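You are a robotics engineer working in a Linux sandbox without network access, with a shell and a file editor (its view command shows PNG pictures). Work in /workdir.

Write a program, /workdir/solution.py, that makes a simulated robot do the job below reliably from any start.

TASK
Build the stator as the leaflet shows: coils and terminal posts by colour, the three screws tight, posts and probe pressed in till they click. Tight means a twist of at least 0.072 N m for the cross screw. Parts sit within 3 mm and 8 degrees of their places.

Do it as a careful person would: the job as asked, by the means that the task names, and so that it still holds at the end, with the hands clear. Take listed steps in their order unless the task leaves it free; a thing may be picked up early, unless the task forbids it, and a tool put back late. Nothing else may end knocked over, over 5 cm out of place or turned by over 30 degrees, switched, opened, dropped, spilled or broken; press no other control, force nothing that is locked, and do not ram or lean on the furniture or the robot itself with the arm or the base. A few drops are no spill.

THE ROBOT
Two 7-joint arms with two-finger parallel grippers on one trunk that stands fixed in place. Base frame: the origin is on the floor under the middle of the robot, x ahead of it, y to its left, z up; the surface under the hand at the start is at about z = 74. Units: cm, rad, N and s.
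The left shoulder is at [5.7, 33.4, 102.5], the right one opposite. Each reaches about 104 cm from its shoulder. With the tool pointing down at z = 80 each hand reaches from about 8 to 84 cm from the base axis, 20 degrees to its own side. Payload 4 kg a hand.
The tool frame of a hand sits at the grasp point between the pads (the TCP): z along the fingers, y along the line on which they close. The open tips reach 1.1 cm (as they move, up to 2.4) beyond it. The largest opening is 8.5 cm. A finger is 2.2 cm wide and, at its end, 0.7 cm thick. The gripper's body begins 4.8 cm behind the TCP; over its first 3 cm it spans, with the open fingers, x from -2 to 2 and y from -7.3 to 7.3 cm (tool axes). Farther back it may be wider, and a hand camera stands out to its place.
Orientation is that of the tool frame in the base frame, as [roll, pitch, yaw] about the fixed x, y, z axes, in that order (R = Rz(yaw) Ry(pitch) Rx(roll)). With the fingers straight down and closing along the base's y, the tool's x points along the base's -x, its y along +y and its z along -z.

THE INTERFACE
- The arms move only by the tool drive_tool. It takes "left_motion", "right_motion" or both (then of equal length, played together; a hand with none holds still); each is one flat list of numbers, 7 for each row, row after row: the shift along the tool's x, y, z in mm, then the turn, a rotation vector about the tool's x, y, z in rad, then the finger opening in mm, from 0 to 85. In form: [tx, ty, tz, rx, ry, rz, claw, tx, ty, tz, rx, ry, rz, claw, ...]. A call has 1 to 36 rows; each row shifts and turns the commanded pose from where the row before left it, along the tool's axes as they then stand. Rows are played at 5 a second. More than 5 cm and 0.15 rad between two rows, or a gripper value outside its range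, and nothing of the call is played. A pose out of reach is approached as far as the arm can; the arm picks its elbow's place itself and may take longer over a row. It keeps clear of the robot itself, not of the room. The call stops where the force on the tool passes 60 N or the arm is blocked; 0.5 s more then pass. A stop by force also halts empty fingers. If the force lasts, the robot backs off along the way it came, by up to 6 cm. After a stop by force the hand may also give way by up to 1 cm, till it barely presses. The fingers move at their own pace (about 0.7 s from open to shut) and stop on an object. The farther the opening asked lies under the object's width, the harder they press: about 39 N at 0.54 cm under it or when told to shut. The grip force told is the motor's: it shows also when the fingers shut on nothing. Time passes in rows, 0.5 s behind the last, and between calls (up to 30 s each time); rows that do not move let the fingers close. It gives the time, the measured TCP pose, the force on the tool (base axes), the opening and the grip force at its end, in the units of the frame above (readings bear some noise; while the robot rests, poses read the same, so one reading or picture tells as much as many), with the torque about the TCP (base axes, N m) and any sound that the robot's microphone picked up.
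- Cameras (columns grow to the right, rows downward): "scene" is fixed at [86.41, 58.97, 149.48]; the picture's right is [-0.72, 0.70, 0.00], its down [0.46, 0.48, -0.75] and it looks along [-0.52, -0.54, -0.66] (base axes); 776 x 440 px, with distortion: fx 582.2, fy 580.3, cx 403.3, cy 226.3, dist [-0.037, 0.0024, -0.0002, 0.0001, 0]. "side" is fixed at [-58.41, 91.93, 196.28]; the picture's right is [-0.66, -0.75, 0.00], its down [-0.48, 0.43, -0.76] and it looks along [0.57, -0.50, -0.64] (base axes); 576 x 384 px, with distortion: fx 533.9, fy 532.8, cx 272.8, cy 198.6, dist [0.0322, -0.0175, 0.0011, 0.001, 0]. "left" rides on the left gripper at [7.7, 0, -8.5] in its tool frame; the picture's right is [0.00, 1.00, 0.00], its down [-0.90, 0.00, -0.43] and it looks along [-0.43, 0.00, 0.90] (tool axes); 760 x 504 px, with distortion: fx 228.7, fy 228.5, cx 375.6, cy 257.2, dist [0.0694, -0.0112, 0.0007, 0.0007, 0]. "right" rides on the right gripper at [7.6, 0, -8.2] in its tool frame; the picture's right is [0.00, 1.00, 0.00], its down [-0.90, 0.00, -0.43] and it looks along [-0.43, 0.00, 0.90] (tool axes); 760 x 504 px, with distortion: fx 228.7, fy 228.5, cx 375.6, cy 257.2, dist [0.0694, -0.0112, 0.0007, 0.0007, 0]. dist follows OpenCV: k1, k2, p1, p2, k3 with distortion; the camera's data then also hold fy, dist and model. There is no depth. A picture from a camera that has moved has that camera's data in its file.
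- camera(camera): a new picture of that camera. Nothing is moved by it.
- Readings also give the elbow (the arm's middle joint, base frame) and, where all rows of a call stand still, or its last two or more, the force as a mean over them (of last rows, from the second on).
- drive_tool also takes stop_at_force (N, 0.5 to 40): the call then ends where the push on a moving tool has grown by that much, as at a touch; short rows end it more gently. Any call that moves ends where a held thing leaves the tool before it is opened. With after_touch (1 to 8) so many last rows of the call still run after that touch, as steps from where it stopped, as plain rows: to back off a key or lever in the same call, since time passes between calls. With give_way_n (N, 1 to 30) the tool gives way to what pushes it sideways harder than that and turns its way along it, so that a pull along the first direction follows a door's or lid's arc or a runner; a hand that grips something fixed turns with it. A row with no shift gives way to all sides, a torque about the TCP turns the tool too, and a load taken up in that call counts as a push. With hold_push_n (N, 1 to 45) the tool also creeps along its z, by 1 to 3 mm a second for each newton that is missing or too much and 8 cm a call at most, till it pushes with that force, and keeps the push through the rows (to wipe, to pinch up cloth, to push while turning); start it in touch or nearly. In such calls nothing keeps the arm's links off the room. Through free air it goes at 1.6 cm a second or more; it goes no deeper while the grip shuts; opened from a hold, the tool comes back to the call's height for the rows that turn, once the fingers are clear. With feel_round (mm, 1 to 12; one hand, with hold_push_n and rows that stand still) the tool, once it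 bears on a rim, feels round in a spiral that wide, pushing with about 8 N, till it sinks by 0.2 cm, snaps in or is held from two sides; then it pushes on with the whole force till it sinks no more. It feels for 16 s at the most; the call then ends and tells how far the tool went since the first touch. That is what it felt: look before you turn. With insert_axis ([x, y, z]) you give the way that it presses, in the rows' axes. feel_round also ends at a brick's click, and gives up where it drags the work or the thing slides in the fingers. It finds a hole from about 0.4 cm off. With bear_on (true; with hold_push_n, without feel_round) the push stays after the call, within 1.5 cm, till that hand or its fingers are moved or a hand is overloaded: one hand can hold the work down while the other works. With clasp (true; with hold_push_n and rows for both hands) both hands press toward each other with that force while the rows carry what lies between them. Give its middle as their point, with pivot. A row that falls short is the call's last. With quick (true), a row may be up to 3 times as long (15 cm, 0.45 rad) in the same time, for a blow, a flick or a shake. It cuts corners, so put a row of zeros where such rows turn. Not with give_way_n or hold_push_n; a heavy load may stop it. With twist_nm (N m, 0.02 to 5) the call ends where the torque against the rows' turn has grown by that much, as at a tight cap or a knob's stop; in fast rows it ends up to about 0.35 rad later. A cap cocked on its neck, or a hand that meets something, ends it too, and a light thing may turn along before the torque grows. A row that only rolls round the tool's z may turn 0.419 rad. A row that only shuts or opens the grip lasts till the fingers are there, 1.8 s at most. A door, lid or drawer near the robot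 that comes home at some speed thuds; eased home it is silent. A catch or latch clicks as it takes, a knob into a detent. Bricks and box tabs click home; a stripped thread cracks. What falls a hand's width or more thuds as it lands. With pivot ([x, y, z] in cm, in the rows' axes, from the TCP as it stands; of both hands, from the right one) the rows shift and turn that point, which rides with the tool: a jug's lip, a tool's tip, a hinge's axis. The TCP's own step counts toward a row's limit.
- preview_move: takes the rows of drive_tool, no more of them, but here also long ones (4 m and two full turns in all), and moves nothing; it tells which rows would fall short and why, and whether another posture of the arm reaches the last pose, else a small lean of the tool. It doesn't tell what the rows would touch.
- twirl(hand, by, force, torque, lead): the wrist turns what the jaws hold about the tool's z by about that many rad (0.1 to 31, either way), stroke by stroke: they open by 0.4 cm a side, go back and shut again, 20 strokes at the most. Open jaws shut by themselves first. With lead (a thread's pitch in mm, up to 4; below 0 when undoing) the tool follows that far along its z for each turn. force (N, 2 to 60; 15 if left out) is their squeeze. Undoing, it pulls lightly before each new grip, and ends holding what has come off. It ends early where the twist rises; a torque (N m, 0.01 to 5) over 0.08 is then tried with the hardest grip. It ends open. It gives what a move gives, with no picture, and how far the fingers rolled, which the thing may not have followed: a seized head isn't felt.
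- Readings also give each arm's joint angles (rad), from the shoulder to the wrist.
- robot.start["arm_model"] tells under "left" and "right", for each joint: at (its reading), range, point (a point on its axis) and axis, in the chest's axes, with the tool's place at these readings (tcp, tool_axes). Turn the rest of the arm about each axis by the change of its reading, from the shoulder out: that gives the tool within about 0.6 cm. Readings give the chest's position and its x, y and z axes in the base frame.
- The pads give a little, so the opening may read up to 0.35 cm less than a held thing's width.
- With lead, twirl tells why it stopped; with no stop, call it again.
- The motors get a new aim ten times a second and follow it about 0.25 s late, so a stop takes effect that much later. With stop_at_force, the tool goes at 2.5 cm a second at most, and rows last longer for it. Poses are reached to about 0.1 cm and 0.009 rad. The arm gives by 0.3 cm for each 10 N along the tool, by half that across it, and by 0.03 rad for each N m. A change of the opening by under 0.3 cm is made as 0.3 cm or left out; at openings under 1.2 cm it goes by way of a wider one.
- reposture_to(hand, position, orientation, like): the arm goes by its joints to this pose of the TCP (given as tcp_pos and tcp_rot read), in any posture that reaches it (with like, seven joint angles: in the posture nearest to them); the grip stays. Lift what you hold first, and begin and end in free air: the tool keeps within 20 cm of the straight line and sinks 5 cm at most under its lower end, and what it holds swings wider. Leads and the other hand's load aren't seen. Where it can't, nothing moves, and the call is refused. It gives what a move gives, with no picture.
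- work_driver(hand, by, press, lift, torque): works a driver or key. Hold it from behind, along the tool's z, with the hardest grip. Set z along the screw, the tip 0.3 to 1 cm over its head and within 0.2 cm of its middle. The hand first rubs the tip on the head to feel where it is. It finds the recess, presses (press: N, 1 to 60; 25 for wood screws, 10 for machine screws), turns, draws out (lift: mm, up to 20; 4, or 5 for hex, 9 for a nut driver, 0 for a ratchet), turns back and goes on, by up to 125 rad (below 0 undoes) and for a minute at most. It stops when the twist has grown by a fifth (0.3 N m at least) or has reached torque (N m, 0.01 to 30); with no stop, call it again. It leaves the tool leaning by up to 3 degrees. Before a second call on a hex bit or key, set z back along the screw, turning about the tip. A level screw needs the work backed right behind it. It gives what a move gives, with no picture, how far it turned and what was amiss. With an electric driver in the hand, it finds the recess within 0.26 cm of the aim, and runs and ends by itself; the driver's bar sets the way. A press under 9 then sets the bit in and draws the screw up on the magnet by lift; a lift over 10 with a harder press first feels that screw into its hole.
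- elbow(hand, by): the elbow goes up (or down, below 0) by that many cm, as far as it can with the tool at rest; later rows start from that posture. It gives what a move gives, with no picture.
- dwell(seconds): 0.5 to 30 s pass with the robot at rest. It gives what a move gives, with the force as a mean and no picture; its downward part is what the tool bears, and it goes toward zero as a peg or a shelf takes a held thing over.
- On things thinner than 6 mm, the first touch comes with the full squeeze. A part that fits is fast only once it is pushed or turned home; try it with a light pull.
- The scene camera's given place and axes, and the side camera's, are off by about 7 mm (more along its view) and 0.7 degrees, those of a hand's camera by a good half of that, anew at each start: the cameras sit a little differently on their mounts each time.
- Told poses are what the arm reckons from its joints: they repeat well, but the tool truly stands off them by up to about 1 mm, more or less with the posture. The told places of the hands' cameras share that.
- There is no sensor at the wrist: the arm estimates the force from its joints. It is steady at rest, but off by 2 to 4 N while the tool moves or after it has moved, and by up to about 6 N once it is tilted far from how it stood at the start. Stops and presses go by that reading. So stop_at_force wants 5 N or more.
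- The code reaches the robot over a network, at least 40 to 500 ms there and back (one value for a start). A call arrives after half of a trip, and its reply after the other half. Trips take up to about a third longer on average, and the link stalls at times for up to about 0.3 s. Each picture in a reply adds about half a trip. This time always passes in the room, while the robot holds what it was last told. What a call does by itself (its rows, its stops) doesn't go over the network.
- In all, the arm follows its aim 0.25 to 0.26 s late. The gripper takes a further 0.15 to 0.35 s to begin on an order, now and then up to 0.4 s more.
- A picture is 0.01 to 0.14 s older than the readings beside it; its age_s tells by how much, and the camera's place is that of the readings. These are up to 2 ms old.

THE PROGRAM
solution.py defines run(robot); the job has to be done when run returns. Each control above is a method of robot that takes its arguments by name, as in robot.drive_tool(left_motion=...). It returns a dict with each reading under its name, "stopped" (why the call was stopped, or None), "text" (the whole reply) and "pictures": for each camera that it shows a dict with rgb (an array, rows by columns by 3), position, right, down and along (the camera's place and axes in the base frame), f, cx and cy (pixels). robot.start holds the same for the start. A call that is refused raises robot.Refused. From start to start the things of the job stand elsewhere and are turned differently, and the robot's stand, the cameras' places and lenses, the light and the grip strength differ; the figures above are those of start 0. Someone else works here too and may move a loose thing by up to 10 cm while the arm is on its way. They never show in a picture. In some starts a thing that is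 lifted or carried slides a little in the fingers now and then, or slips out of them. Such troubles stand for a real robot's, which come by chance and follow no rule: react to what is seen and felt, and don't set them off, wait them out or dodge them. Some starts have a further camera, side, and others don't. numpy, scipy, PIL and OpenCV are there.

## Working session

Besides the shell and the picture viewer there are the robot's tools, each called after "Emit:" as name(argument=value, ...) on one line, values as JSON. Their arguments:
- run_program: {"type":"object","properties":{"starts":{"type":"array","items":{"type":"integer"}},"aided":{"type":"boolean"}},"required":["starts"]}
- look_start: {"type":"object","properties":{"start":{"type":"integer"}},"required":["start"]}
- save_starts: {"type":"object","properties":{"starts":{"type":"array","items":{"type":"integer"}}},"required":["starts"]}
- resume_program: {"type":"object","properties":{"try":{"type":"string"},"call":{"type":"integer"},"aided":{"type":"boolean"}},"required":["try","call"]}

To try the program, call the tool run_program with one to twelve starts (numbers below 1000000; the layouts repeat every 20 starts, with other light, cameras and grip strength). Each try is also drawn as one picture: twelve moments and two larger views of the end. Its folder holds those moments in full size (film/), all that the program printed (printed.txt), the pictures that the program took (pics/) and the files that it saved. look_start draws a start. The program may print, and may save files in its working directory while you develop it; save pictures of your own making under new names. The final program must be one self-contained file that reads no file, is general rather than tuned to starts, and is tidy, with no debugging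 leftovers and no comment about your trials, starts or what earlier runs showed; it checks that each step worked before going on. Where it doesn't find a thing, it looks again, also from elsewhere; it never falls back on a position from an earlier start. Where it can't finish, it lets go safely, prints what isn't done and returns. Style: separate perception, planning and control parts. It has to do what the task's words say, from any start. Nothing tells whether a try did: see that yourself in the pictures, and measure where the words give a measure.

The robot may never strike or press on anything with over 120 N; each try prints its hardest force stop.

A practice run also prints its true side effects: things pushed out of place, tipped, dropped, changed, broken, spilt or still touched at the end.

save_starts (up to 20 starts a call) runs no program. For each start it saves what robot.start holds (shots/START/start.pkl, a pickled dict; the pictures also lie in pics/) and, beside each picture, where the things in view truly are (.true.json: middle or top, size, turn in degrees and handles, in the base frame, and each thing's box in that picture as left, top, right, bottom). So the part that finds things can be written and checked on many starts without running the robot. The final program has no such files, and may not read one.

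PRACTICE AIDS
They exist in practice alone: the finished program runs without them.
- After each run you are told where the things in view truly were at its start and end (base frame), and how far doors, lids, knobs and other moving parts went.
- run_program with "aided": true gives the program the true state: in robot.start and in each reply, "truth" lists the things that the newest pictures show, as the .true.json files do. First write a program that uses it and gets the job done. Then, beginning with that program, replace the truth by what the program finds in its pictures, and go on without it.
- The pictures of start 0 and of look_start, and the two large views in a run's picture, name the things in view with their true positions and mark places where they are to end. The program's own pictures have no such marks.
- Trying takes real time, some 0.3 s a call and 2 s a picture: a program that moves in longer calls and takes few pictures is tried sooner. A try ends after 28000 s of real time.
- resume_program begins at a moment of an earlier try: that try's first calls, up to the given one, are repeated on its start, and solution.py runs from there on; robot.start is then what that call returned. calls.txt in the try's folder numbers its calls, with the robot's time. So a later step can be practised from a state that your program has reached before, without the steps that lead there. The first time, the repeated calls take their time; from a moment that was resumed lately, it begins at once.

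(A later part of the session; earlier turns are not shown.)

```bash
cd /workdir; cat src/40_control.py src/42_lookout.py
```

```text
# ======================================================================================
# Control: the arms' moves
# ======================================================================================

class Rig:
    """The robot's two arms, kept up to date with every reply."""

    def __init__(self, robot):
        self.robot, self.clicks, self.clock = robot, 0, 0.0
        chest = frame(np.array(robot.start["chest axes"]).T, robot.start["chest position"])
        self.left, self.right = (Arm(self, name, Kinematics(robot.start["arm_model"][name], chest))
                                 for name in ("left", "right"))
        self.arms = (self.left, self.right)
        for arm in self.arms:
            arm.update(robot.start)
            arm.claw = min(arm.gap, WIDEST)

    def call(self, control, **arguments):
        """Uses a control, counts the clicks that are heard, and notices a load that is gone."""
        try:
            reply = getattr(self.robot, control)(**arguments)
        except self.robot.Refused as refusal:
            raise Refusal(str(refusal)) from refusal
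        self.clicks += bool(re.search(r"heard:.*(snap|click)", reply["text"]))
        self.clock = reply.get("clock") or self.clock
        for arm in self.arms:
            arm.update(reply)
        for arm in self.arms:
            slipped = f"({arm.name} hand): the held thing left" in (reply["stopped"] or "")
            if arm.load and (slipped or arm.gap < arm.claw + 0.2):
                thing, arm.load = arm.held, None
                raise Lost(thing)
        return reply


class Arm:
    """One arm: its last readings, the opening last asked of it (claw), its load and its plain moves."""

    def __init__(self, rig, name, kinematics):
        self.rig, self.name, self.kinematics, self.mount = rig, name, kinematics, Mount()
        self.pose = self.joints = self.gap = self.claw = self.load = None

    @property
    def other(self):
        return self.rig.right if self is self.rig.left else self.rig.left

    def update(self, reply):
        def reading(key):
            return np.array(reply[f"{self.name}_{key}"], float)

        if f"{self.name}_tcp_pos" in reply:
            self.pose = frame(Rotation.from_euler("xyz", reading("tcp_rot")).as_matrix(), reading("tcp_pos"))
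            self.joints, self.gap = reading("joint angles"), float(reading("finger_gap"))

    @property
    def held(self):
        """The load, whose own pose is kept in the tool frame, in the base frame."""
        return Thing(self.load.kind, self.pose @ self.load.pose)

    @property
    def holds_head(self):
        return self.load.kind.peg is not None and self.load.pose[2, 2] < -0.8

    def tool_for(self, pose):
        """The tool's pose that brings the load to a pose."""
        return pose @ inverse(self.load.pose)

    def cover(self):
        """Balls that cover the hand and its load, in the tool frame."""
        loads = [place_balls(self.load.pose, self.load.kind.balls)[0]] if self.load else []
        return np.concatenate([hand_balls(self.gap)] + loads)

    def balls(self):
        return np.r_[self.kinematics.column, self.kinematics.links(self.joints)[0],
                     place_balls(self.pose, self.cover())[0]]

    def look(self):
        picture = self.rig.call("camera", camera=self.name)["pictures"][self.name]
        view = View(picture, self.pose, self.gap, self.mount)
        return view.behind(placed(self.other.pose, hand_solids(self.other.gap)))

    def drive(self, poses, claw=None, **options):
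        """Passes through poses, a row for each. Gives the last reply."""
        if claw is not None:
            self.claw = float(np.clip(claw, 0, WIDEST))
        rows = [[*(10 * (inverse(a) @ b)[:3, 3]), *rotation_between(a, b), 10 * self.claw]
                for a, b in zip([self.pose] + poses, poses)]
        for first in range(0, len(rows), 36):
            motion = [float(value) for row in rows[first:first + 36] for value in row]
            reply = self.rig.call("drive_tool", **{self.name + "_motion": motion}, **options)
            if reply["stopped"]:
                break
        return reply

    def glide(self, goal, pace=3.0, claw=None, **options):
        """Goes in a straight line, by at most pace in a row."""
        length, angle = apart(self.pose, goal)
        return self.drive(between(self.pose, goal, int(max(length / pace, angle / 0.12)) + 1), claw, **options)

    def settle(self, goal, tolerance=0.06):
        """Takes out what is left between the tool's pose and a goal in free air."""
        for _ in range(2):
            length, angle = apart(self.pose, goal)
            if length < tolerance and angle < 0.012:
                break
            self.glide(goal, 1.0)

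    def rise(self, height):
        self.glide(raised(self.pose, height), 2.0)

    def touch(self, tool, first, last, up=UP):
        """Feels its way down between two heights over a tool pose, and gives the height where that ends."""
        if not self.glide(shift(*first * up) @ tool, 1.0, stop_at_force=9)["stopped"]:
            self.settle(shift(*first * up) @ tool)
            self.glide(shift(*last * up) @ tool, 0.15, stop_at_force=6)
        return (self.pose - tool)[:3, 3] @ up

    def push(self, force, rows, **options):
        """Bears straight down with a force."""
        return self.drive([self.pose] * rows, hold_push_n=force, insert_axis=(-self.pose[2, :3]).tolist(), **options)

    def grip(self, claw):
        """Moves the fingers alone and gives the opening that they come to."""
        self.drive([self.pose] * 2, claw)
        return self.gap

    def close_on(self, grasp):
        """Grips hard, and tells whether what the fingers found is as wide as expected."""
        doubt = 0.07 + 0.13 * grasp.width + grasp.slack
        if self.grip(grasp.width - doubt - 0.65) < grasp.width - doubt and grasp.reserve:
            note("DEEPER", self.gap)
            self.grip(grasp.width + 0.8)
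            self.glide(self.pose @ shift(z=grasp.reserve + 0.1), 0.15, stop_at_force=6)
            self.grip(grasp.width - doubt - 0.65)
        return abs(self.gap - grasp.width) < doubt

    def hop(self, joints, goal=None, halvings=4):
        """Goes by the joints to a planned posture. A way that is refused is halved, and short bits are driven."""
        goal = self.kinematics.forward(joints)[2][0] if goal is None else goal
        with warnings.catch_warnings():
            warnings.simplefilter("ignore")
            angles = Rotation.from_matrix(goal[:3, :3]).as_euler("xyz")
        try:
            return self.rig.call("reposture_to", hand=self.name, position=goal[:3, 3].tolist(),
                                 orientation=angles.tolist(), like=joints.tolist())
        except Refusal:
            if not halvings or np.abs(joints - self.joints).max() < 0.3:
                return self.glide(goal, stop_at_force=15)
        reply = self.hop((self.joints + joints) / 2, halvings=halvings - 1)
        return reply if reply["stopped"] else self.hop(joints, goal, halvings - 1)


class Mover:
    """Takes the arms about the bench without touching anything."""

    def __init__(self, rig, scene):
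        self.rig, self.scene = rig, scene

    def planner(self, arm, without=None, alone=True):
        """Alone, it plans as if the other arm had made way."""
        balls = arm.other.kinematics.column if alone else arm.other.balls()
        solids = self.scene.solids(without) + self.scene.unseen()
        return Planner(arm.kinematics, arm.joints, Surroundings(self.scene.bench, solids, balls))

    @staticmethod
    def berth(arm):
        return shift(34, 47 * np.sign(arm.kinematics.shoulder[1]), 105) @ frame(DOWN)

    def is_parked(self, arm):
        return np.linalg.norm((arm.pose - self.berth(arm))[:3, 3]) < 6

    def handiest(self, plans):
        """The best of some plans, or None; it takes time to change arms."""
        return cheapest(replace(plan, cost=plan.cost + 0.3 * (not self.is_parked(plan.arm.other)))
                        for plan in plans if plan)

    def park(self, arm):
        pose = self.berth(arm)
        if not self.is_parked(arm):
            poses = [pose @ turn(z=yaw) for yaw in np.arange(8) * np.pi / 4]
            postures, costs = self.planner(arm).postures(poses)
            self.travel(arm, poses[np.argmin(costs)], postures[np.argmin(costs)])

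    def send(self, arm, pose, posture=None):
        """Travels once the other arm has made way."""
        self.park(arm.other)
        self.travel(arm, pose, posture)

    def go_over(self, stance, height):
        if stance is None or not np.isfinite(stance.cost):
            raise Setback("a place is out of reach")
        self.send(stance.arm, raised(stance.tool, height), stance.posture)

    def travel(self, arm, pose, posture=None):
        """Goes to a pose, straight where that is near and clear, else by the joints."""
        planner = self.planner(arm, alone=False)
        if posture is None:
            (posture,), (cost,) = planner.postures([pose])
            if not np.isfinite(cost):
                raise Setback("a place is out of reach")
        near = apart(arm.pose, pose)[0] < 12 and np.abs(posture - arm.joints).max() < 0.5
        for margin in (1.5 if arm.load else 2.5, 0.8, 0.0):
            straight = planner.line_is_clear(arm.pose, pose, arm.cover(), 0.6 * margin)
            route = None if near and straight else planner.route(posture, arm.cover(), margin, self.drop_risk(arm))
            if route is not None:
                for joints in route[:-1]:
                    self.unhindered(arm.hop(joints))
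                self.unhindered(arm.hop(posture, pose))
                break
            if straight:
                self.unhindered(arm.glide(pose))
                break
        if apart(arm.pose, pose)[0] > 1.5:
            raise Setback(f"the {arm.name} arm finds no way")

    def drop_risk(self, arm):
        """For an arm with a load, a function that tells how bad it would be to lose that at some tool poses."""
        return arm.load and (lambda tools: self.scene.risk(tools[:, :3, :3] @ arm.load.middle + tools[:, :3, 3]))

    def over_bare_bench(self, arm, tip, costs):
        """Holds a tip, given in the tool frame, over one free spot after another, and yields each.

        Costs is a function that rates spots.
        """
        spots = self.scene.free_spots(5)
        remote = 3 * np.maximum(distance(spots, arm.kinematics.shoulder) - 62, 0)
        for spot in spots[np.argsort(costs(spots) + remote)[:60:12]]:
            stance = plan_poke(arm, self.planner(arm), spot, tip, arm.gap, CARRY)
            if np.isfinite(stance.cost):
                self.go_over(stance, CARRY)
                yield spot

    def skim(self, arm, spots):
        """Takes the load straight and level to the first of some spots that has a clear way."""
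        planner = self.planner(arm, alone=False)
        for spot in spots:
            goal = shift(*(spot - arm.held.middle)[:2]) @ arm.pose
            if planner.line_is_clear(arm.pose, goal, arm.cover(), 1.0):
                self.unhindered(arm.glide(goal))
                break

    @staticmethod
    def unhindered(reply):
        if reply["stopped"]:
            raise Setback("a move was stopped: " + reply["stopped"])


SURVEY = ((38, 12), (62, 12), (62, 42), (36, 45))


class Lookout:
    """Takes the hands' cameras to where things can be seen."""

    def __init__(self, mover):
        self.mover, self.rig, self.scene = mover, mover.rig, mover.scene
        self.hint, self.visits, self.inspections, self.deadline = None, Counter(), 0, np.inf

    def survey(self):
        """Looks over the bench with both hands' cameras and calibrates them."""
        views = []
        for arm in self.rig.arms:
            arm.glide(raised(arm.pose, max(105 - arm.pose[2, 3], 0)), claw=2.0)
        for arm, side in zip(self.rig.arms, (1, -1)):
            for x, y in SURVEY:
                self.mover.send(arm, shift(x, side * y, 105) @ frame(DOWN))
                views.append(arm.look())
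            calibrate_colours(views[-4:])
            calibrate_by_pads(views[-4::2])
        self.scene.things.clear()
        self.scene.find_leaflet(views)
        self.scene.take_in(views, BIG_TO_SMALL)
        housing, levels = self.find(HOUSING)[0], []
        for arm in self.rig.arms[::-1]:
            levels.append(self.feel_bench(arm))
            stances = viewpoints(arm, self.mover.planner(arm), housing.middle + 4 * UP, 12)
            close = [self.view_from(stance) for stance in views_all_round(stances, arm.joints[6])]
            housing.pose = calibrate_by_housing(close, raised(housing.pose, levels[-1] - housing.pose[2, 3]))
            note("calibrated", arm.name, arm.mount.error, housing.pose[:3, 3], np.degrees(yaw_of(housing.pose)), len(close))
        self.scene.bench, self.scene.surveyed = np.mean(levels), True
        self.scene.find_leaflet(views)

    def feel_bench(self, arm):
        """The height at which an arm's fingertips meet the bench."""
        tip, housing = fingertip(arm.gap) * UP, self.scene.housing.middle
        for spot in self.mover.over_bare_bench(arm, tip, lambda spots: distance(spots, housing)
                                               + 0.3 * distance(spots, arm.kinematics.shoulder)):
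            height = arm.touch(shift(*spot - apply(arm.pose, tip)) @ arm.pose, 1.0, -1.2)
            note("bench", arm.name, spot, round(height, 2), arm.gap)
            arm.rise(HOVER)
            if abs(height) < 0.7:
                return spot[2] + height
        raise Setback("the bench can't be felt")

    def view_from(self, stance):
        self.mover.go_over(stance, 0)
        return stance.arm.look()

    def look_at(self, target, depth, side=None):
        """A view down on a point, if possible from one of three sides, else from the handiest."""
        stances = [replace(stance, cost=stance.cost + 10 * (side not in (None, k // 4))) for arm in self.rig.arms
                   for k, stance in enumerate(viewpoints(arm, self.mover.planner(arm), target, depth))]
        return self.view_from(self.mover.handiest(stances))

    def search(self, kind, looks, enough):
        """Looks about the bench, beginning near the hint, until there is enough of a kind."""
        spots = grid(np.arange(26, 90, 14), np.arange(-70, 71, 14), self.scene.bench)
        spots = spots[self.scene.on_bench(spots, 6) > 0.3]
        hint = spots.mean(0) if self.hint is None else self.hint
        for _ in range(looks):
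            if enough():
                return
            spot = min(spots, key=lambda spot: distance(spot, hint) + 45 * self.visits[tuple(spot)])
            self.visits[tuple(spot)] += 1
            self.scene.strays.add(kind)
            try:
                view = self.look_at(spot, 18, sum(self.visits.values()) % 3)
            except Setback:
                continue
            self.scene.take_in([view], [kind, *self.scene.missing()])
            note("searched", kind.name, spot, [(t.middle, round(t.score, 2)) for t in self.scene.loose(kind)])

    def find(self, kind):
        """The things of a kind that lie about; at least one."""
        self.search(kind, 80, lambda: self.scene.loose(kind) or self.rig.clock > self.deadline)
        if not self.scene.loose(kind) or self.rig.clock > self.deadline:
            raise Missing(f"no {kind.name} is to be had")
        return self.scene.loose(kind)

    def find_head(self, kind):
        """Finds pegs, and looks at a lying post until it is plain which of its ends is the head."""
        for _ in range(5):
            peg = self.find(kind)[0]
            if not peg.has_like_ends or peg.lead > 0.1:
                break
            self.inspect(peg)
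            note("lead", peg.lead, peg.pose[:3, 2])
        return self.find(kind)

    def follow(self, thing):
        """Looks for a thing that has got away."""
        self.hint, self.visits = thing.middle, Counter()
        others = self.scene.loose(thing.kind)[:self.scene.wanted(thing.kind) - 1]
        self.scene.things = [other for other in self.scene.things if other.kind is not thing.kind] + others
        self.search(thing.kind, 8, lambda: thing.kind not in self.scene.missing())

    def confirm(self, view, thing):
        """Finds a thing again in a close view, or else notes where it was expected. Missing things may be there too."""
        found = self.scene.check(view, thing)
        self.scene.take_in([view], self.scene.missing())
        if not found:
            self.hint = thing.middle
        return found

    def inspect(self, thing):
        """Takes a close look at a thing, from another side each time. Tells whether it is there."""
        self.inspections += 1
        return self.confirm(self.look_at(thing.middle, 12, self.inspections % 3), thing)

    def review_housing(self):
        """Looks at the housing from above, once more if it has been moved."""
        for depth in (16, 12):
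            if not self.scene.check_housing(self.look_at(self.scene.housing.middle + 4 * UP, depth)):
                break

    def check_load(self, arm):
        """Sees how a coil or the ring sits in the fingers, and gives the view past it."""
        view, kind = arm.look(), arm.load.kind
        found = in_fingers(view, kind, arm.load.pose)
        note("in hand", kind.name, round(found.share, 2), apply(found.pose, kind.middle) - arm.load.middle, rotation_between(arm.load.pose, found.pose) * 57.3)
        if found.share < 0.35:
            raise Setback(f"the {kind.name} sits badly in the fingers")
        arm.load.pose = found.pose
        note_truth(self.rig, arm.held)
        return view.behind(arm.held.solids)

    def check_housing(self, view):
        if self.scene.check_housing(view):
            raise Setback("the housing has been moved")
        note("housing", self.scene.housing.middle, self.scene.ring and self.scene.ring.pose[:2, 3])

    def check_seat(self, arm, kind, seat):
        """Looks at a part just let go at its seat. Gives None if it lies there, else the pose that it has."""
        for side in (None, 0, 1, 2):
            try:
                view = arm.look() if side is None else self.look_at(self.scene.housing.middle + 5 * UP, 10, side)
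            except Setback:
                continue
            self.scene.check_housing(view.behind(placed(self.scene.housing.pose @ seat, kind.solids)))
            pose = self.scene.housing.pose @ seat
            found = in_seat(view, kind, pose)
            off = inverse(pose) @ found.pose
            note("seated", round(found.share, 2), apply(off, kind.middle) - kind.middle, rotation_between(pose, found.pose) * 57.3)
            note_truth(self.rig, Thing(kind, pose))
            if found.share > 0.5:
                height, tilt = apply(off, kind.middle)[2] - kind.middle[2], angle_between(off[:3, 2], UP)
                slack = 1 if kind is RING else 2
                return None if height < 0.45 * slack and tilt < 0.06 * slack else found.pose
        raise Lost(Thing(kind, self.scene.housing.pose @ seat))
```

```bash
cd /workdir; cat src/24_scene.py
```

```text
@dataclass(eq=False)
class Kind:
    """A sort of thing: how many there are, how it looks and what room it takes, in its own frame.

    Rest is its pose in the frame of its pattern, which lies on the bench. Balls cover it when carried.
    Toppled holds its other looks, for when it has fallen over.
    """
    name: str
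    count: int
    pattern: Pattern
    outline: object
    solids: list
    balls: np.ndarray = None
    middle: tuple = (0, 0, 0)
    rest: np.ndarray = None
    peg: Peg = None
    toppled: tuple = ()

    @property
    def is_small(self):
        return self.peg is not None and self.peg is not DRIVER


def coil_kind(colour):
    fan = rad(np.linspace(-27, 27, 4))
    outline = np.r_[polar(COIL_OUTER + 0.05, fan), polar(COIL_INNER, fan[[3, 0]])]
    kind = Kind(colour + " coil", 2, coil_pattern(colour), coil_outline(colour),
                [solid(outline, 0, COIL_TOP), drum(polar(PIN_CIRCLE, 0), 0.15, 0, PIN_TOP)],
                np.array([(3.4, y, z, 1.5) for y in (-0.8, 0.8) for z in (1.2, 4.0)]), COIL_MIDDLE, np.eye(4))
    kind.toppled = [replace(kind, pattern=toppled_pattern(colour, down), outline=toppled_outline(colour),
                            rest=toppled(down)) for down in rad([0, 119, 180, 241])]
    return kind


def ring_kind():
    solids = [drum(0, RING_OUTER, 0, RING_TOP)] + [drum(ear, 0.8, 0, RING_TOP) for ear in polar(EAR_CIRCLE, EARS)]
    solids += [drum(polar(SOCKET_CIRCLE, angle), 0.76, 0, SOCKET_TOP) for angle in SOCKETS.values()]
    return Kind("ring", 1, ring_pattern(), ring_outline, solids,
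                np.c_[circle(5.8, 12, 0.9), np.full(12, 1.1)], rest=np.eye(4))


def peg_kind(peg, count=1, pattern=None, outline=None):
    balls = [(0, 0, z, radius) for low, high, radius, _ in peg.sections
             for z in np.linspace(low, high, int(high - low) // 2 + 3)[1:-1]]
    return Kind(peg.name, count, pattern or peg_pattern(peg), outline or peg_outline(peg),
                [drum(0, radius, low, high) for low, high, radius, _ in peg.sections],
                np.array(balls), peg.middle, lying(peg), peg)


HOUSING = Kind("housing", 1, housing_pattern(True), housing_outline,
               [box((-PLATE_HALF, -PLATE_HALF, 0), (PLATE_HALF, PLATE_HALF, PLATE_TOP)), drum(0, 5.3, 0, RIM_TOP),
                drum(PROBE_HOLE, 0.8, 0, PROBE_HOLE[2])]
               + [drum(ear, 0.7, 0, PILLAR_TOP) for ear in polar(EAR_CIRCLE, EARS)], rest=np.eye(4))
RACK = Kind("rack", 1, rack_pattern(), rack_outline,
            [box((-RACK_LENGTH / 2, -RACK_WIDTH / 2, 0), (RACK_LENGTH / 2, RACK_WIDTH / 2, RACK_TOP)),
             box((-13.9, -RACK_WIDTH / 2, 0), (13.9, RACK_WIDTH / 2, 0.6))], rest=np.eye(4))
LEAFLET = Kind("leaflet", 1, leaflet_pattern(), leaflet_outline,
               placed(turn(x=np.pi / 2), [solid([(-9.7, 0), (9.9, 0), (5.9, 26.8), (5.3, 26.8)], -21.1, 21.1)]))
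COILS = {colour: coil_kind(colour) for colour in POCKETS}
RING = ring_kind()
SCREWS = peg_kind(SCREW, 3)
SCREWDRIVER = peg_kind(DRIVER, 1, driver_pattern(), driver_outline)
TERMINALS = {colour: peg_kind(peg) for colour, peg in POSTS.items()}
SENSOR = peg_kind(PROBE)
BIG_TO_SMALL = [HOUSING, RACK, RING, SCREWDRIVER, *COILS.values(), SENSOR, *TERMINALS.values(), SCREWS]


@dataclass(eq=False)
class Hole:
    """Where a peg goes: the place of its tip, in the frame of ring or housing, and how deep that lies."""
    kind: Kind
    tip: np.ndarray
    depth: float
    in_ring: bool = True


SCREW_HOLES = [Hole(SCREWS, polar(EAR_CIRCLE, angle, -0.3), RING_TOP + 0.3) for angle in EARS]
CLICK_HOLES = [Hole(TERMINALS[colour], polar(SOCKET_CIRCLE, angle, SOCKET_TOP - 0.9), 0.9)
               for colour, angle in SOCKETS.items()] + [Hole(SENSOR, PROBE_HOLE - 2.4 * UP, 2.4, False)]


@dataclass(eq=False)
class Thing:
    """A thing that was seen: how well it matched, from how far and in how many views; and grasps tried in vain.

    Lead sums up by how much better it fitted close views than it would have the other way round.
    """
    kind: Kind
    pose: np.ndarray
    score: float = 1.0
    range: float = 0.0
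    views: int = 1
    tried: tuple = ()
    lead: float = 0.0

    @property
    def middle(self):
        return apply(self.pose, self.kind.middle)

    @property
    def solids(self):
        return placed(self.pose, self.kind.solids)

    @property
    def stands(self):
        return self.pose[2, 2] > 0.8

    @property
    def has_like_ends(self):
        return self.kind in TERMINALS.values() and not self.stands

    @property
    def defies_grip(self):
        return self.pose[2, 2] < -0.8 or len(self.tried) > 3


def settled(views, kind, pose):
    """Fits a thing that rests on the bench to views. Thin shafts, like ends and arcs need several beginnings."""
    pivot = shift(*apply(pose, kind.middle))
    poses, spreads = [pose], [0.4, 0.4, 0.04, 0, 0, 0.12]
    if kind is SCREWDRIVER:
        poses = [about(apply(pose, 14 * UP), turn(z=yaw)) @ pose @ shift(z=slide)
                 for yaw in rad([-4, -2, 0, 2, 4]) for slide in (-0.7, 0, 0.6)]
    elif kind is LEAFLET:
        spreads = [0.4, 0.4, 0, 0, 0, 0.01]
    elif kind in TERMINALS.values():
        poses.append(about(pivot[:3, 3], turn(z=np.pi)) @ pose)
    elif kind in COILS.values():
        poses += [pose @ turn(z=yaw) for yaw in rad([-14, -7, 7, 14])]
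    elif kind.middle is COIL_MIDDLE:
        poses = [about(apply(pose, (COIL_MIDDLE[0], 0, COIL_TOP / 2)), turn(z=yaw)) @ pose @ shift(z=slide)
                 for yaw in (0, np.pi) for slide in (-0.5, 0, 0.5)]
        spreads = [0.4, 0.4, 0.1, 0.04, 0.04, 0.12]
    return best_of(fit(views, kind.outline, first, spreads, pivot=pivot) for first in poses)


def weigh_ends(view, old, new):
    """The likelier of a lying post's two poses, with its lead, from a new sighting and all before at that place."""
    pivot = shift(*new.middle)
    ahead, behind = (fit([view], new.kind.outline, about(new.middle, turn(z=yaw)) @ new.pose,
                         [0.4, 0.4, 0.04, 0, 0, 0.12], pivot=pivot) for yaw in (0, np.pi))
    lead = ahead.share - behind.share
    if distance(old.middle, new.middle) < 1:
        lead += old.lead * np.round(old.pose[:3, 2] @ new.pose[:3, 2])
    return (ahead if lead > 0 else behind).pose, abs(lead)


def matches(view, kind, floor, allowed, most, least):
    """Where a kind's pattern shows on a floor: how well each place agrees by colour, and the fit to its edges."""
    return [(match, settled([view], kind, pose @ kind.rest))
            for match, pose in search(view, kind.pattern, floor, allowed, most) if match > least]


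def streaks(view, rack):
    """Where dim streaks as long as a screw show on the rack's top: frames there, with x along each."""
    lengths, top = np.arange(-11.9, 12, 0.1), rack[2, 3] + RACK_TOP
    spots = apply(rack, grid(lengths, np.arange(-1.4, 1.45, 0.1), RACK_TOP + 0.15)).reshape(len(lengths), -1, 3)
    pixels = view.project(spots)
    plain = (view.sees(spots, 0.3) & (np.linalg.norm(spots - view.eye, axis=-1) < 30)
             & (distance(view.on_plane(pixels, top)[..., None, :], apply(rack, RACK_HOLES)).min(-1) > 0.45)
             & (view.shows("bench", pixels) < 0.3))
    if plain.sum() < 300:
        return []
    grey = view.sample(view.image, pixels)[..., 1]
    dim = np.where(plain, 1 - grey / np.percentile(grey[plain], 70), 0)
    count, patches = cv2.connectedComponents((cv2.GaussianBlur(dim, (0, 0), 1.2) > 0.09).astype(np.uint8))
    places = []
    for patch in (patches == k for k in range(1, count)):
        points, weights = spots[patch][:, :2], np.maximum(dim[patch], 1e-3)
        if 12 < weights.sum() < 130 and view.shows("steel", pixels[patch]).mean() > 0.6:
            squares, axes = np.linalg.eigh(np.cov(points.T, aweights=weights))
            if 0.31 < np.sqrt(squares[1]) < 0.8:
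                places.append(upright(*np.average(points, 0, weights), top, np.arctan2(*axes[::-1, 1])))
    return places


def best_of(fits):
    return max(fits, key=lambda result: result.share)


def in_fingers(view, kind, pose):
    """Fits a held part, given and found in the tool frame. It may have slid or tipped between the pads."""
    grip, pose = view.tool @ shift(z=fingertip(view.gap) - 0.5), view.tool @ pose
    found = fit([view], kind.outline, pose, [0.12, 0.05, 0.05, 0.01, 0.02, 0.01], (3, 2, 1.5), grip)
    if found.share < 0.75:
        slides = ((0, 0, 0), (0.4, 0, 0), (-0.4, 0, 0), (0, 0.5, 0), (0, 1.0, 0), (0, 0, 0.15), (0, 0, -0.15))
        slid = best_of(fit([view], kind.outline, grip @ shift(x, 0, z) @ turn(y=tip) @ inverse(grip) @ pose,
                           [0.3, 0.04, 0.3, 0.015, 0.1, 0.015], (6, 4, 3, 2, 1.5), grip) for x, z, tip in slides)
        found = slid if slid.share > found.share + 0.12 else found
    return replace(found, pose=inverse(view.tool) @ found.pose)


def bit_in_view(view, pose):
    """Fits the held driver's end, seen against the bench. It tips about the place where the pads hold it."""
    grip = view.tool @ shift(z=fingertip(view.gap) - 1.2)
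    firsts = [grip @ turn(x, y) @ inverse(grip) @ view.tool @ pose
              for x in np.linspace(-0.075, 0.075, 7) for y in np.linspace(-0.12, 0.12, 9)]
    found = best_of(fit([view], bit_outline, first, [0, 0, 0, 0.03, 0.03, 0], (4, 3, 2, 1.5), grip) for first in firsts)
    return replace(found, pose=inverse(view.tool) @ found.pose)


def in_seat(view, kind, seat):
    """Fits a part that was let go at its seat; it may have stuck higher up."""
    return best_of(fit([view], kind.outline, raised(seat, height), [0.1, 0.1, 0.3, 0.02, 0.02, 0.03],
                       pivot=shift(*apply(seat, kind.middle))) for height in (0, 0.8, 1.6))


def calibrate_colours(views):
    """Sets a camera's white balance so that the bench, which fills most of these views, looks as usual."""
    colours = []
    for view in views:
        spots = grid(np.arange(32, 75), view.eye[1] + np.arange(-30, 31), BENCH)
        colours.append(view.sample(view.rgb, view.project(spots[view.sees(spots, 0.5)])))
    colours = np.concatenate(colours) + 1.0
    gains = np.array(BENCH_COLOUR) / np.median(colours / colours[:, 1:2], 0)
    views[0].mount.gains = np.clip(gains, 0.65, 1.5).astype(np.float32)
    for view in views:
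        view.maps.clear()


def calibrate_by_pads(views):
    """Finds where a hand's camera sits from where the finger pads show."""
    sightings = [(view, pads_outline(view.gap), lambda six, v=view: inverse(v.told @ step(six)) @ v.tool, False)
                 for view in views]
    tries = [refine(sightings, [0.6, 0.6, 1.0, 0, 0, 0], (8, 5, 3, 2, 1.5), (x, y, z, 0, 0, 0))
             for x, y, z in itertools.product((0, -0.45, 0.45), (-0.25, 0.25), (0, -1, 1))]
    views[0].mount.error = max(tries, key=lambda result: result[1])[0]


def calibrate_by_housing(views, housing):
    """Finds how a hand's camera sits and where the housing is, from views at several yaws. Its height is known."""
    mount, sightings = views[0].mount, []
    for view in views:
        def seen(numbers, view=view):
            return inverse(view.told @ step(numbers[:6]))

        sightings += [(view, housing_outline, lambda n, seen=seen: seen(n) @ housing @ step(n[6:]), True),
                      (view, pads_outline(view.gap), lambda n, seen=seen, v=view: seen(n) @ v.tool, False)]
    spreads = [0.6, 0.6, 1.0, 0.01, 0.01, 0.01, 0.5, 0.5, 0.02, 0.003, 0.003, 0.05]
    numbers, share = refine(sightings, spreads, (6, 4, 3, 2, 2, 1.5, 1.5), np.r_[mount.error, np.zeros(6)])
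    if share < 0.45:
        raise Setback("the housing doesn't look as it should")
    mount.error = numbers[:6]
    pose = housing @ step(numbers[6:])
    return upright(*pose[:3, 3], yaw_of(pose))


class Scene:
    """What is known of the bench: loose things, what is fitted into the housing, and marks that look like things.

    Strays are the kinds that have had to be searched for; they may lie in odd places.
    """

    CELLS = np.stack(np.meshgrid(np.arange(10.0, 105), np.arange(-85.0, 86), indexing="ij"), -1)

    def __init__(self):
        self.bench, self.surveyed = BENCH, False
        self.things, self.fitted, self.marks, self.strays = [], [], [], set()
        self.bare = np.zeros(self.CELLS.shape[:2], bool)

    def wanted(self, kind):
        """How many of a kind must still lie about."""
        return kind.count - sum(thing.kind is kind for thing in self.fitted)

    def loose(self, kind):
        """The likeliest things of a kind, as many as are wanted at most."""
        things = [thing for thing in self.things if thing.kind is kind]
        return sorted(things, key=lambda thing: -thing.score - 0.04 * min(thing.views, 4))[:self.wanted(kind)]

    def missing(self):
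        return [kind for kind in BIG_TO_SMALL if len(self.loose(kind)) < self.wanted(kind)]

    @property
    def housing(self):
        return self.loose(HOUSING)[0]

    @property
    def ring(self):
        """The fitted ring, or None."""
        return next((part for part in self.fitted if part.kind is RING), None)

    def seat(self, hole):
        """The pose of a peg in its hole."""
        return self.housing.pose @ (self.ring.pose if hole.in_ring else np.eye(4)) @ shift(*hole.tip)

    def seated(self):
        """The fitted parts, in the base frame."""
        return [Thing(part.kind, self.housing.pose @ part.pose) for part in self.fitted]

    def solids(self, without=None, kinds=(LEAFLET, *BIG_TO_SMALL)):
        """The room that things take; the fitted parts go with the housing."""
        things = [thing for kind in kinds for thing in self.loose(kind) if thing is not without]
        if any(thing.kind is HOUSING for thing in things):
            things += self.seated()
        return [planes for thing in things for planes in thing.solids]

    def unseen(self):
        """Room to keep out of: at first all of the bench, later either side, where other work may stand."""
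        sides = self.CELLS[0, self.bare.sum(0) > 15, 1]
        top = self.bench + LEAFLET_TOP[2]
        if not len(sides):
            return [box((20, -200, 0), (200, 200, top))]
        return [box((20, -200, 0), (200, sides.min() - 12, top)), box((20, sides.max() + 12, 0), (200, 200, top))]

    def on_bench(self, spots, radius):
        """The share of bare bench around each spot."""
        cells = np.round(np.asarray(spots)[..., None, :2] + circle(radius, 12, 0)[:, :2] - self.CELLS[0, 0])
        inside = ((cells >= 0) & (cells < self.bare.shape)).all(-1)
        cells = np.clip(cells, 0, np.array(self.bare.shape) - 1).astype(int)
        return (self.bare[cells[..., 0], cells[..., 1]] & inside).mean(-1)

    def inland(self, spots):
        """How far spots lie from the edge of the bench, which is the biggest bare patch."""
        patches = cv2.connectedComponents(cv2.erode(self.bare.astype(np.uint8), np.ones((3, 3))))[1]
        cells = self.CELLS[patches == np.bincount(patches[patches > 0], minlength=1).argmax()]
        return 1 - room_from([solid(cv2.convexHull(cells.astype(np.float32))[:, 0], 0, 1000)], spots)

    def risk(self, spots):
        """How bad it would be to drop a thing from each spot: high up, or near the edge, housing, rack or leaflet."""
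        height, floor = spots[:, 2] - self.bench, spots * [1, 1, 0] + (self.bench + 0.1) * UP
        bounce = ramp(height, 5.5, 12)
        spread = 12 + 18 * bounce
        return (0.02 * height + 0.5 * bounce + 7 * ramp(self.inland(spots) / spread, 1, 0) ** 2
                + (0.3 + 1.4 * bounce) * ramp(distance(spots, self.housing.middle), 17, 7)
                + 0.6 * ramp(room_from(self.solids(kinds=[RACK]), floor), 6, 2)
                + 0.9 * ramp(room_from(self.solids(kinds=[LEAFLET]), floor) / spread, 0.9, 0))

    def has_room(self, kind, poses):
        """Whether a thing would lie well on the bench and clear of all others, in each pose."""
        balls = place_balls(poses, kind.balls)
        return ((room_from(self.solids(), balls[..., :3]) > balls[..., 3] + 2)
                & (self.on_bench(balls[..., :3], 4) > 0.7)).all(1)

    def free_spots(self, radius):
        """Places on the bench with bare room around them."""
        spots = self.CELLS[::2, ::2][self.bare[::2, ::2]]
        spots = np.c_[spots, np.full(len(spots), self.bench)]
        spots = spots[(self.on_bench(spots, radius + 1) > 0.8) & (self.on_bench(spots, radius / 2) > 0.8)]
        return spots[room_from(self.solids(), spots + 0.3 * UP) > radius]

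    def note_bench(self, view):
        spots = np.concatenate([self.CELLS, np.full(self.bare.shape + (1,), self.bench)], -1)
        self.bare |= view.sees(spots, 0.3) & (view.shows("bench", view.project(spots)) > 0.6)

    def find_leaflet(self, views):
        places = np.array(list(itertools.product(np.arange(50, 112, 2.0), np.arange(-36, 37, 3.0),
                                                 rad(np.arange(-42, 43, 7.0)))))
        scores = agreement(views, LEAFLET.pattern, places, self.bench)
        score, (x, y, yaw) = max((climb(views, LEAFLET.pattern, places[k], self.bench, 1.5)
                                  for k in np.argsort(-scores)[:6]), key=lambda pair: pair[0])
        if score > 0.5:
            pose = fit(views, leaflet_outline, upright(x, y, self.bench, yaw), [1, 1, 0, 0, 0, 0.05], (8, 5, 3, 2)).pose
            self.things = [thing for thing in self.things if thing.kind is not LEAFLET]
            self.things.append(Thing(LEAFLET, pose, score))

    def sight(self, view, kind, centre=None, within=np.inf):
        """The things of a kind that a view shows on the bench, but not on or behind bigger things."""
        bigger = BIG_TO_SMALL[:BIG_TO_SMALL.index(kind)] + [LEAFLET]
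        if not kind.is_small:
            bigger = [other for other in bigger if other is not RACK]
        others = self.solids(kinds=bigger) if kind is not HOUSING else []

        def allowed(spots, slack=0.5 if kind is SCREWS else 0.15):
            near = np.flatnonzero((distance(spots, view.eye) < 1.5 * (view.eye[2] - self.bench))
                                  & (distance(spots, spots if centre is None else centre) < within))
            near = near[(self.on_bench(spots[near], 2 + kind.pattern.size / 2) > 0.3) & (self.inland(spots[near]) > 1)]
            return near[~crosses(others, view.eye, spots[near], slack)]

        def over_plate(spots):
            near = np.flatnonzero(distance(spots, self.housing.middle) < 16)
            return near[~crosses(others, view.eye, spots[near], 0.1)]

        found = matches(view, kind, self.bench, allowed, 2 * self.wanted(kind) + 1, 0.28)
        if kind is SCREWDRIVER and self.surveyed:
            found += matches(view, kind, self.bench + PLATE_TOP, over_plate, 1, 0.62)
        things = [Thing(kind, fitted.pose, (match + fitted.share) / 2) for match, fitted in found]
        things += [Thing(kind, fitted.pose, match * (0.15 + fitted.share)) for guise in kind.toppled if self.surveyed
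                   for match, fitted in matches(view, guise, self.bench, allowed, 2, 0.6)]
        things = [thing for thing in things if thing.score > (0.7 if kind is SCREWS else 0.54)]
        if kind is SCREWS and self.surveyed:
            for odd in self.screws_by_walls(view, allowed) + self.upended_screws(view, allowed):
                things += [odd] * all(distance(odd.middle, thing.middle) > 1.6 for thing in things)
        perched = self.on_rack(view, kind) if kind.is_small and kind in self.strays and self.loose(RACK) else []
        things = [thing for thing in things + perched if room_from(others, thing.middle) > 0.1
                  and not any(mark.kind is kind and distance(mark.middle, thing.middle) < 0.7 for mark in self.marks)]
        if kind is SCREWS and things:
            shafts = self.shafts(view)
            things = [thing for thing in things if not any(self.lines_up(view, thing.middle, line) for line in shafts)]
        if kind.is_small and self.loose(RACK):
            things += [thing for thing in self.in_rack(view, kind)
                       if all(distance(thing.middle, other.middle) > 0.4 + kind.peg.length / 2 for other in perched)]
        for thing in things:
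            thing.range = np.linalg.norm(thing.middle - view.eye)
        return [thing for thing in things if centre is None or distance(thing.middle, centre) < within]

    def screws_by_walls(self, view, allowed):
        """Screws that lie against housing, rack or leaflet, with bare bench on one side only."""
        walls = [planes for kind in (HOUSING, RACK, LEAFLET) for thing in self.loose(kind) for planes in thing.solids]
        walled = view.against(walls)

        def beside(spots):
            near = allowed(spots, 0.05)
            return near[(room_from(walls, spots[near]) < 1.5) & (np.linalg.norm(spots[near] - view.eye, axis=1) < 33)]

        def stands_out(pose):
            around = [[(x, side * y, 0.3) for x, y in ((-1.7, 0.15), (1.7, 0.15), (0, 0.9))] for side in (-1, 1)]
            return view.shows("bench", view.project(apply(pose, around))).min(1).max() > 0.5

        fits = [settled([walled], SCREWS, pose @ SCREWS.rest)
                for match, pose in search(walled, SCREWS.pattern, self.bench, beside, 2)
                if match > 0.84 and stands_out(pose)]
        return [Thing(SCREWS, found.pose, 0.4 + 0.4 * found.share) for found in fits if found.share > 0.5]

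    def upended_screws(self, view, allowed):
        return [Thing(SCREWS, pose @ shift(z=SCREW.length) @ turn(x=np.pi), 0.7 * match)
                for match, pose in search(view, upended_pattern(), self.bench, allowed, 5) if match > 0.94]

    def shafts(self, view):
        """Points along the steel shafts of driver and probe, which look much like screws and may have been moved."""
        pegs = self.loose(SCREWDRIVER)
        for kind in (SCREWDRIVER, SENSOR) if self.surveyed else ():
            pegs += [peg for peg in self.sight(view, kind) if peg.score > 0.7]
        return [apply(peg.pose, np.arange(-1, peg.kind.peg.length / 2 + 0.8, 0.5)[:, None] * UP) for peg in pegs]

    @staticmethod
    def lines_up(view, point, others):
        """Whether a view shows a point next to one of some others."""
        return distance(view.on_plane(view.project(others), point[2]), point).min() < 1.2

    def on_rack(self, view, kind):
        """The pegs of a kind that lie on top of the rack."""
        rack = self.loose(RACK)[0]
        if kind is SCREWS:
            found = settled([view], RACK, rack.pose)
            others = self.solids(kinds=(SCREWDRIVER, SENSOR, *TERMINALS.values(), *COILS.values()))
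            return [Thing(kind, place @ kind.rest, 0.72) for place in streaks(view.behind(others), found.pose)
                    if found.share > 0.5 and room_from(others, place[:3, 3] + 0.5 * UP) > 0.9]
        found = matches(view.against(rack.solids), kind, rack.pose[2, 3] + RACK_TOP,
                        lambda spots: room_from(rack.solids, spots - 1.5 * UP) < 1.5, 1, 0.7)
        return [Thing(kind, fitted.pose, (match + fitted.share) / 2) for match, fitted in found if fitted.share > 0.55
                and room_from(rack.solids, apply(fitted.pose, kind.middle) - 1.5 * UP) < 0.3]

    def is_perched(self, thing):
        """Whether a thing lies on top of the rack."""
        return thing.kind.is_small and not thing.stands and thing.middle[2] > self.bench + RACK_TOP

    def in_rack(self, view, kind):
        """The pegs of a kind that stand in the rack. A screw shows by hiding its hole."""
        holes = apply(self.loose(RACK)[0].pose, RACK_HOLES)
        ways = holes - view.eye
        seen = view.sees(holes, 0.5) & (np.linalg.norm(ways, axis=1) < np.minimum(50, -1.4 * ways[:, 2]))
        if kind is SCREWS:
            seen &= ~crosses(self.solids(kinds=(SENSOR, *TERMINALS.values())), view.eye, holes, 0.4)
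            grey = view.image.min(2)
            dots = view.sample(grey, view.project(holes[:, None] + grid(*[np.linspace(-0.2, 0.2, 5)] * 2, 0)))
            white = np.median(view.sample(grey, view.project(holes[:, None] + circle(1.1, 8, 0))), 1)
            depth = (1 - dots.min(1) / white) * np.linalg.norm(ways, axis=1)
            seen &= white > 140
            usual = np.percentile(depth[seen], 65) if seen.sum() >= 3 else 0
            scores = 0.9 - 0.55 * depth / usual if usual > 6 else np.zeros(len(holes))
        else:
            low, high, radius, colour = max(kind.peg.sections, key=lambda section: section[1] - section[0]
                                            if section[3] != "steel" else 0)
            body = np.concatenate([circle(0.8 * radius, 8, RACK_FLOOR - RACK_TOP + z)
                                   for z in np.linspace(low, high, 5)[1:-1]])
            share = {name: view.shows(name, view.project(holes[:, None] + body)).mean(1)
                     for name in (colour, "red", "blue")}
            scores = 0.9 * ramp(share[colour], 0, 0.3)
            if colour == "yellow":
                scores *= ramp(share["red"] + share["blue"], 0.15, 0.05)
        return [Thing(kind, shift(*hole[:2], self.bench + RACK_FLOOR), score)
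                for hole, score in zip(holes[seen], scores[seen]) if score > 0.55]

    def merge(self, new):
        """Adds a sighting; of two at one place, the nearer and better one counts."""
        for old in self.things:
            if old.kind is new.kind and distance(old.middle, new.middle) < 0.5 + 0.6 * new.kind.pattern.size:
                old.views += 1
                if new.score - 0.004 * new.range > old.score - 0.004 * old.range and not old.lead:
                    old.pose, old.score, old.range = new.pose, new.score, new.range
                return
        self.things.append(new)

    def take_out(self, thing):
        """Forgets a thing that has been taken up. With the last of a kind go all that only looked like it."""
        last = self.wanted(thing.kind) == 1
        self.things = [other for other in self.things if other is not thing and not (last and other.kind is thing.kind)]

    def take_in(self, views, kinds):
        """Looks for kinds of things in views."""
        for view in views:
            self.note_bench(view)
        for kind in (kind for kind in BIG_TO_SMALL if kind in kinds and self.wanted(kind)):
            for view in views:
                for thing in self.sight(view, kind):
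                    self.merge(thing)
            if kind in (HOUSING, RACK):
                for thing in self.loose(kind):
                    thing.pose = fit(views, kind.outline, thing.pose, [0.5, 0.5, 0, 0, 0, 0.05], (4, 3, 2)).pose

    def check(self, view, thing):
        """Finds a thing again in a close view; it may have been moved. Forgets it if it isn't there."""
        for other in self.loose(RACK) + self.loose(SCREWDRIVER) + self.loose(LEAFLET):
            if other is not thing and room_from(other.solids, thing.middle) < 6:
                found = settled([view], other.kind, other.pose)
                other.pose = found.pose if found.share > 0.5 else other.pose
        rivals = [other.middle for other in self.loose(thing.kind) if other is not thing]
        found = [new for new in self.sight(view, thing.kind, thing.middle, 15)
                 if all(distance(new.middle, rival) > 1.5 for rival in rivals)]
        if not found:
            self.things.remove(thing)
            return False
        best = max(found, key=lambda new: new.score - 0.01 * distance(new.middle, thing.middle))
        if best.has_like_ends:
            best.pose, thing.lead = weigh_ends(view, thing, best)
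        thing.pose, thing.score, thing.range, thing.views = best.pose, best.score, best.range, 4
        self.things = [other for other in self.things if other is thing or other.kind is not thing.kind
                       or distance(other.middle, thing.middle) > 1.5]
        return True

    def check_housing(self, view):
        """Corrects the poses of housing and ring by a close view. Tells whether the housing has been moved."""
        found, moved = self.fit_stator(view, self.housing.pose), False
        if found.share < 0.45:
            places = search(view, housing_pattern(not self.ring), self.bench,
                            lambda spots: distance(spots, self.housing.middle) < 20, 3)
            best = best_of([found] + [self.fit_stator(view, pose) for _, pose in places])
            found, moved = best, best.share > 0.45 and best is not found
        if found.share > 0.45:
            self.housing.pose = found.pose
            if self.ring:
                ring = fit([view.behind(self.hiding())], ring_outline, found.pose @ self.ring.pose,
                           [0.1, 0.1, 0, 0, 0, 0.02], (3, 2, 1.5))
                self.ring.pose = inverse(found.pose) @ ring.pose if ring.share > 0.5 else self.ring.pose
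        return moved

    def hiding(self):
        """The solids of the fitted parts that hide some of housing and ring."""
        return [planes for part in self.seated() if part.kind is not RING for planes in part.solids]

    def fit_stator(self, view, pose):
        """Fits the housing, as far as it is built."""
        def with_ring(eye):
            ring = self.ring.pose
            return joined([plate_outline(eye), ring_outline(apply(inverse(ring), eye)).moved(ring)])

        hiding = placed(pose @ inverse(self.housing.pose), self.hiding())
        return fit([view.behind(hiding)], with_ring if self.ring else housing_outline, pose,
                   [0.3, 0.3, 0.06, 0, 0, 0.03])
```

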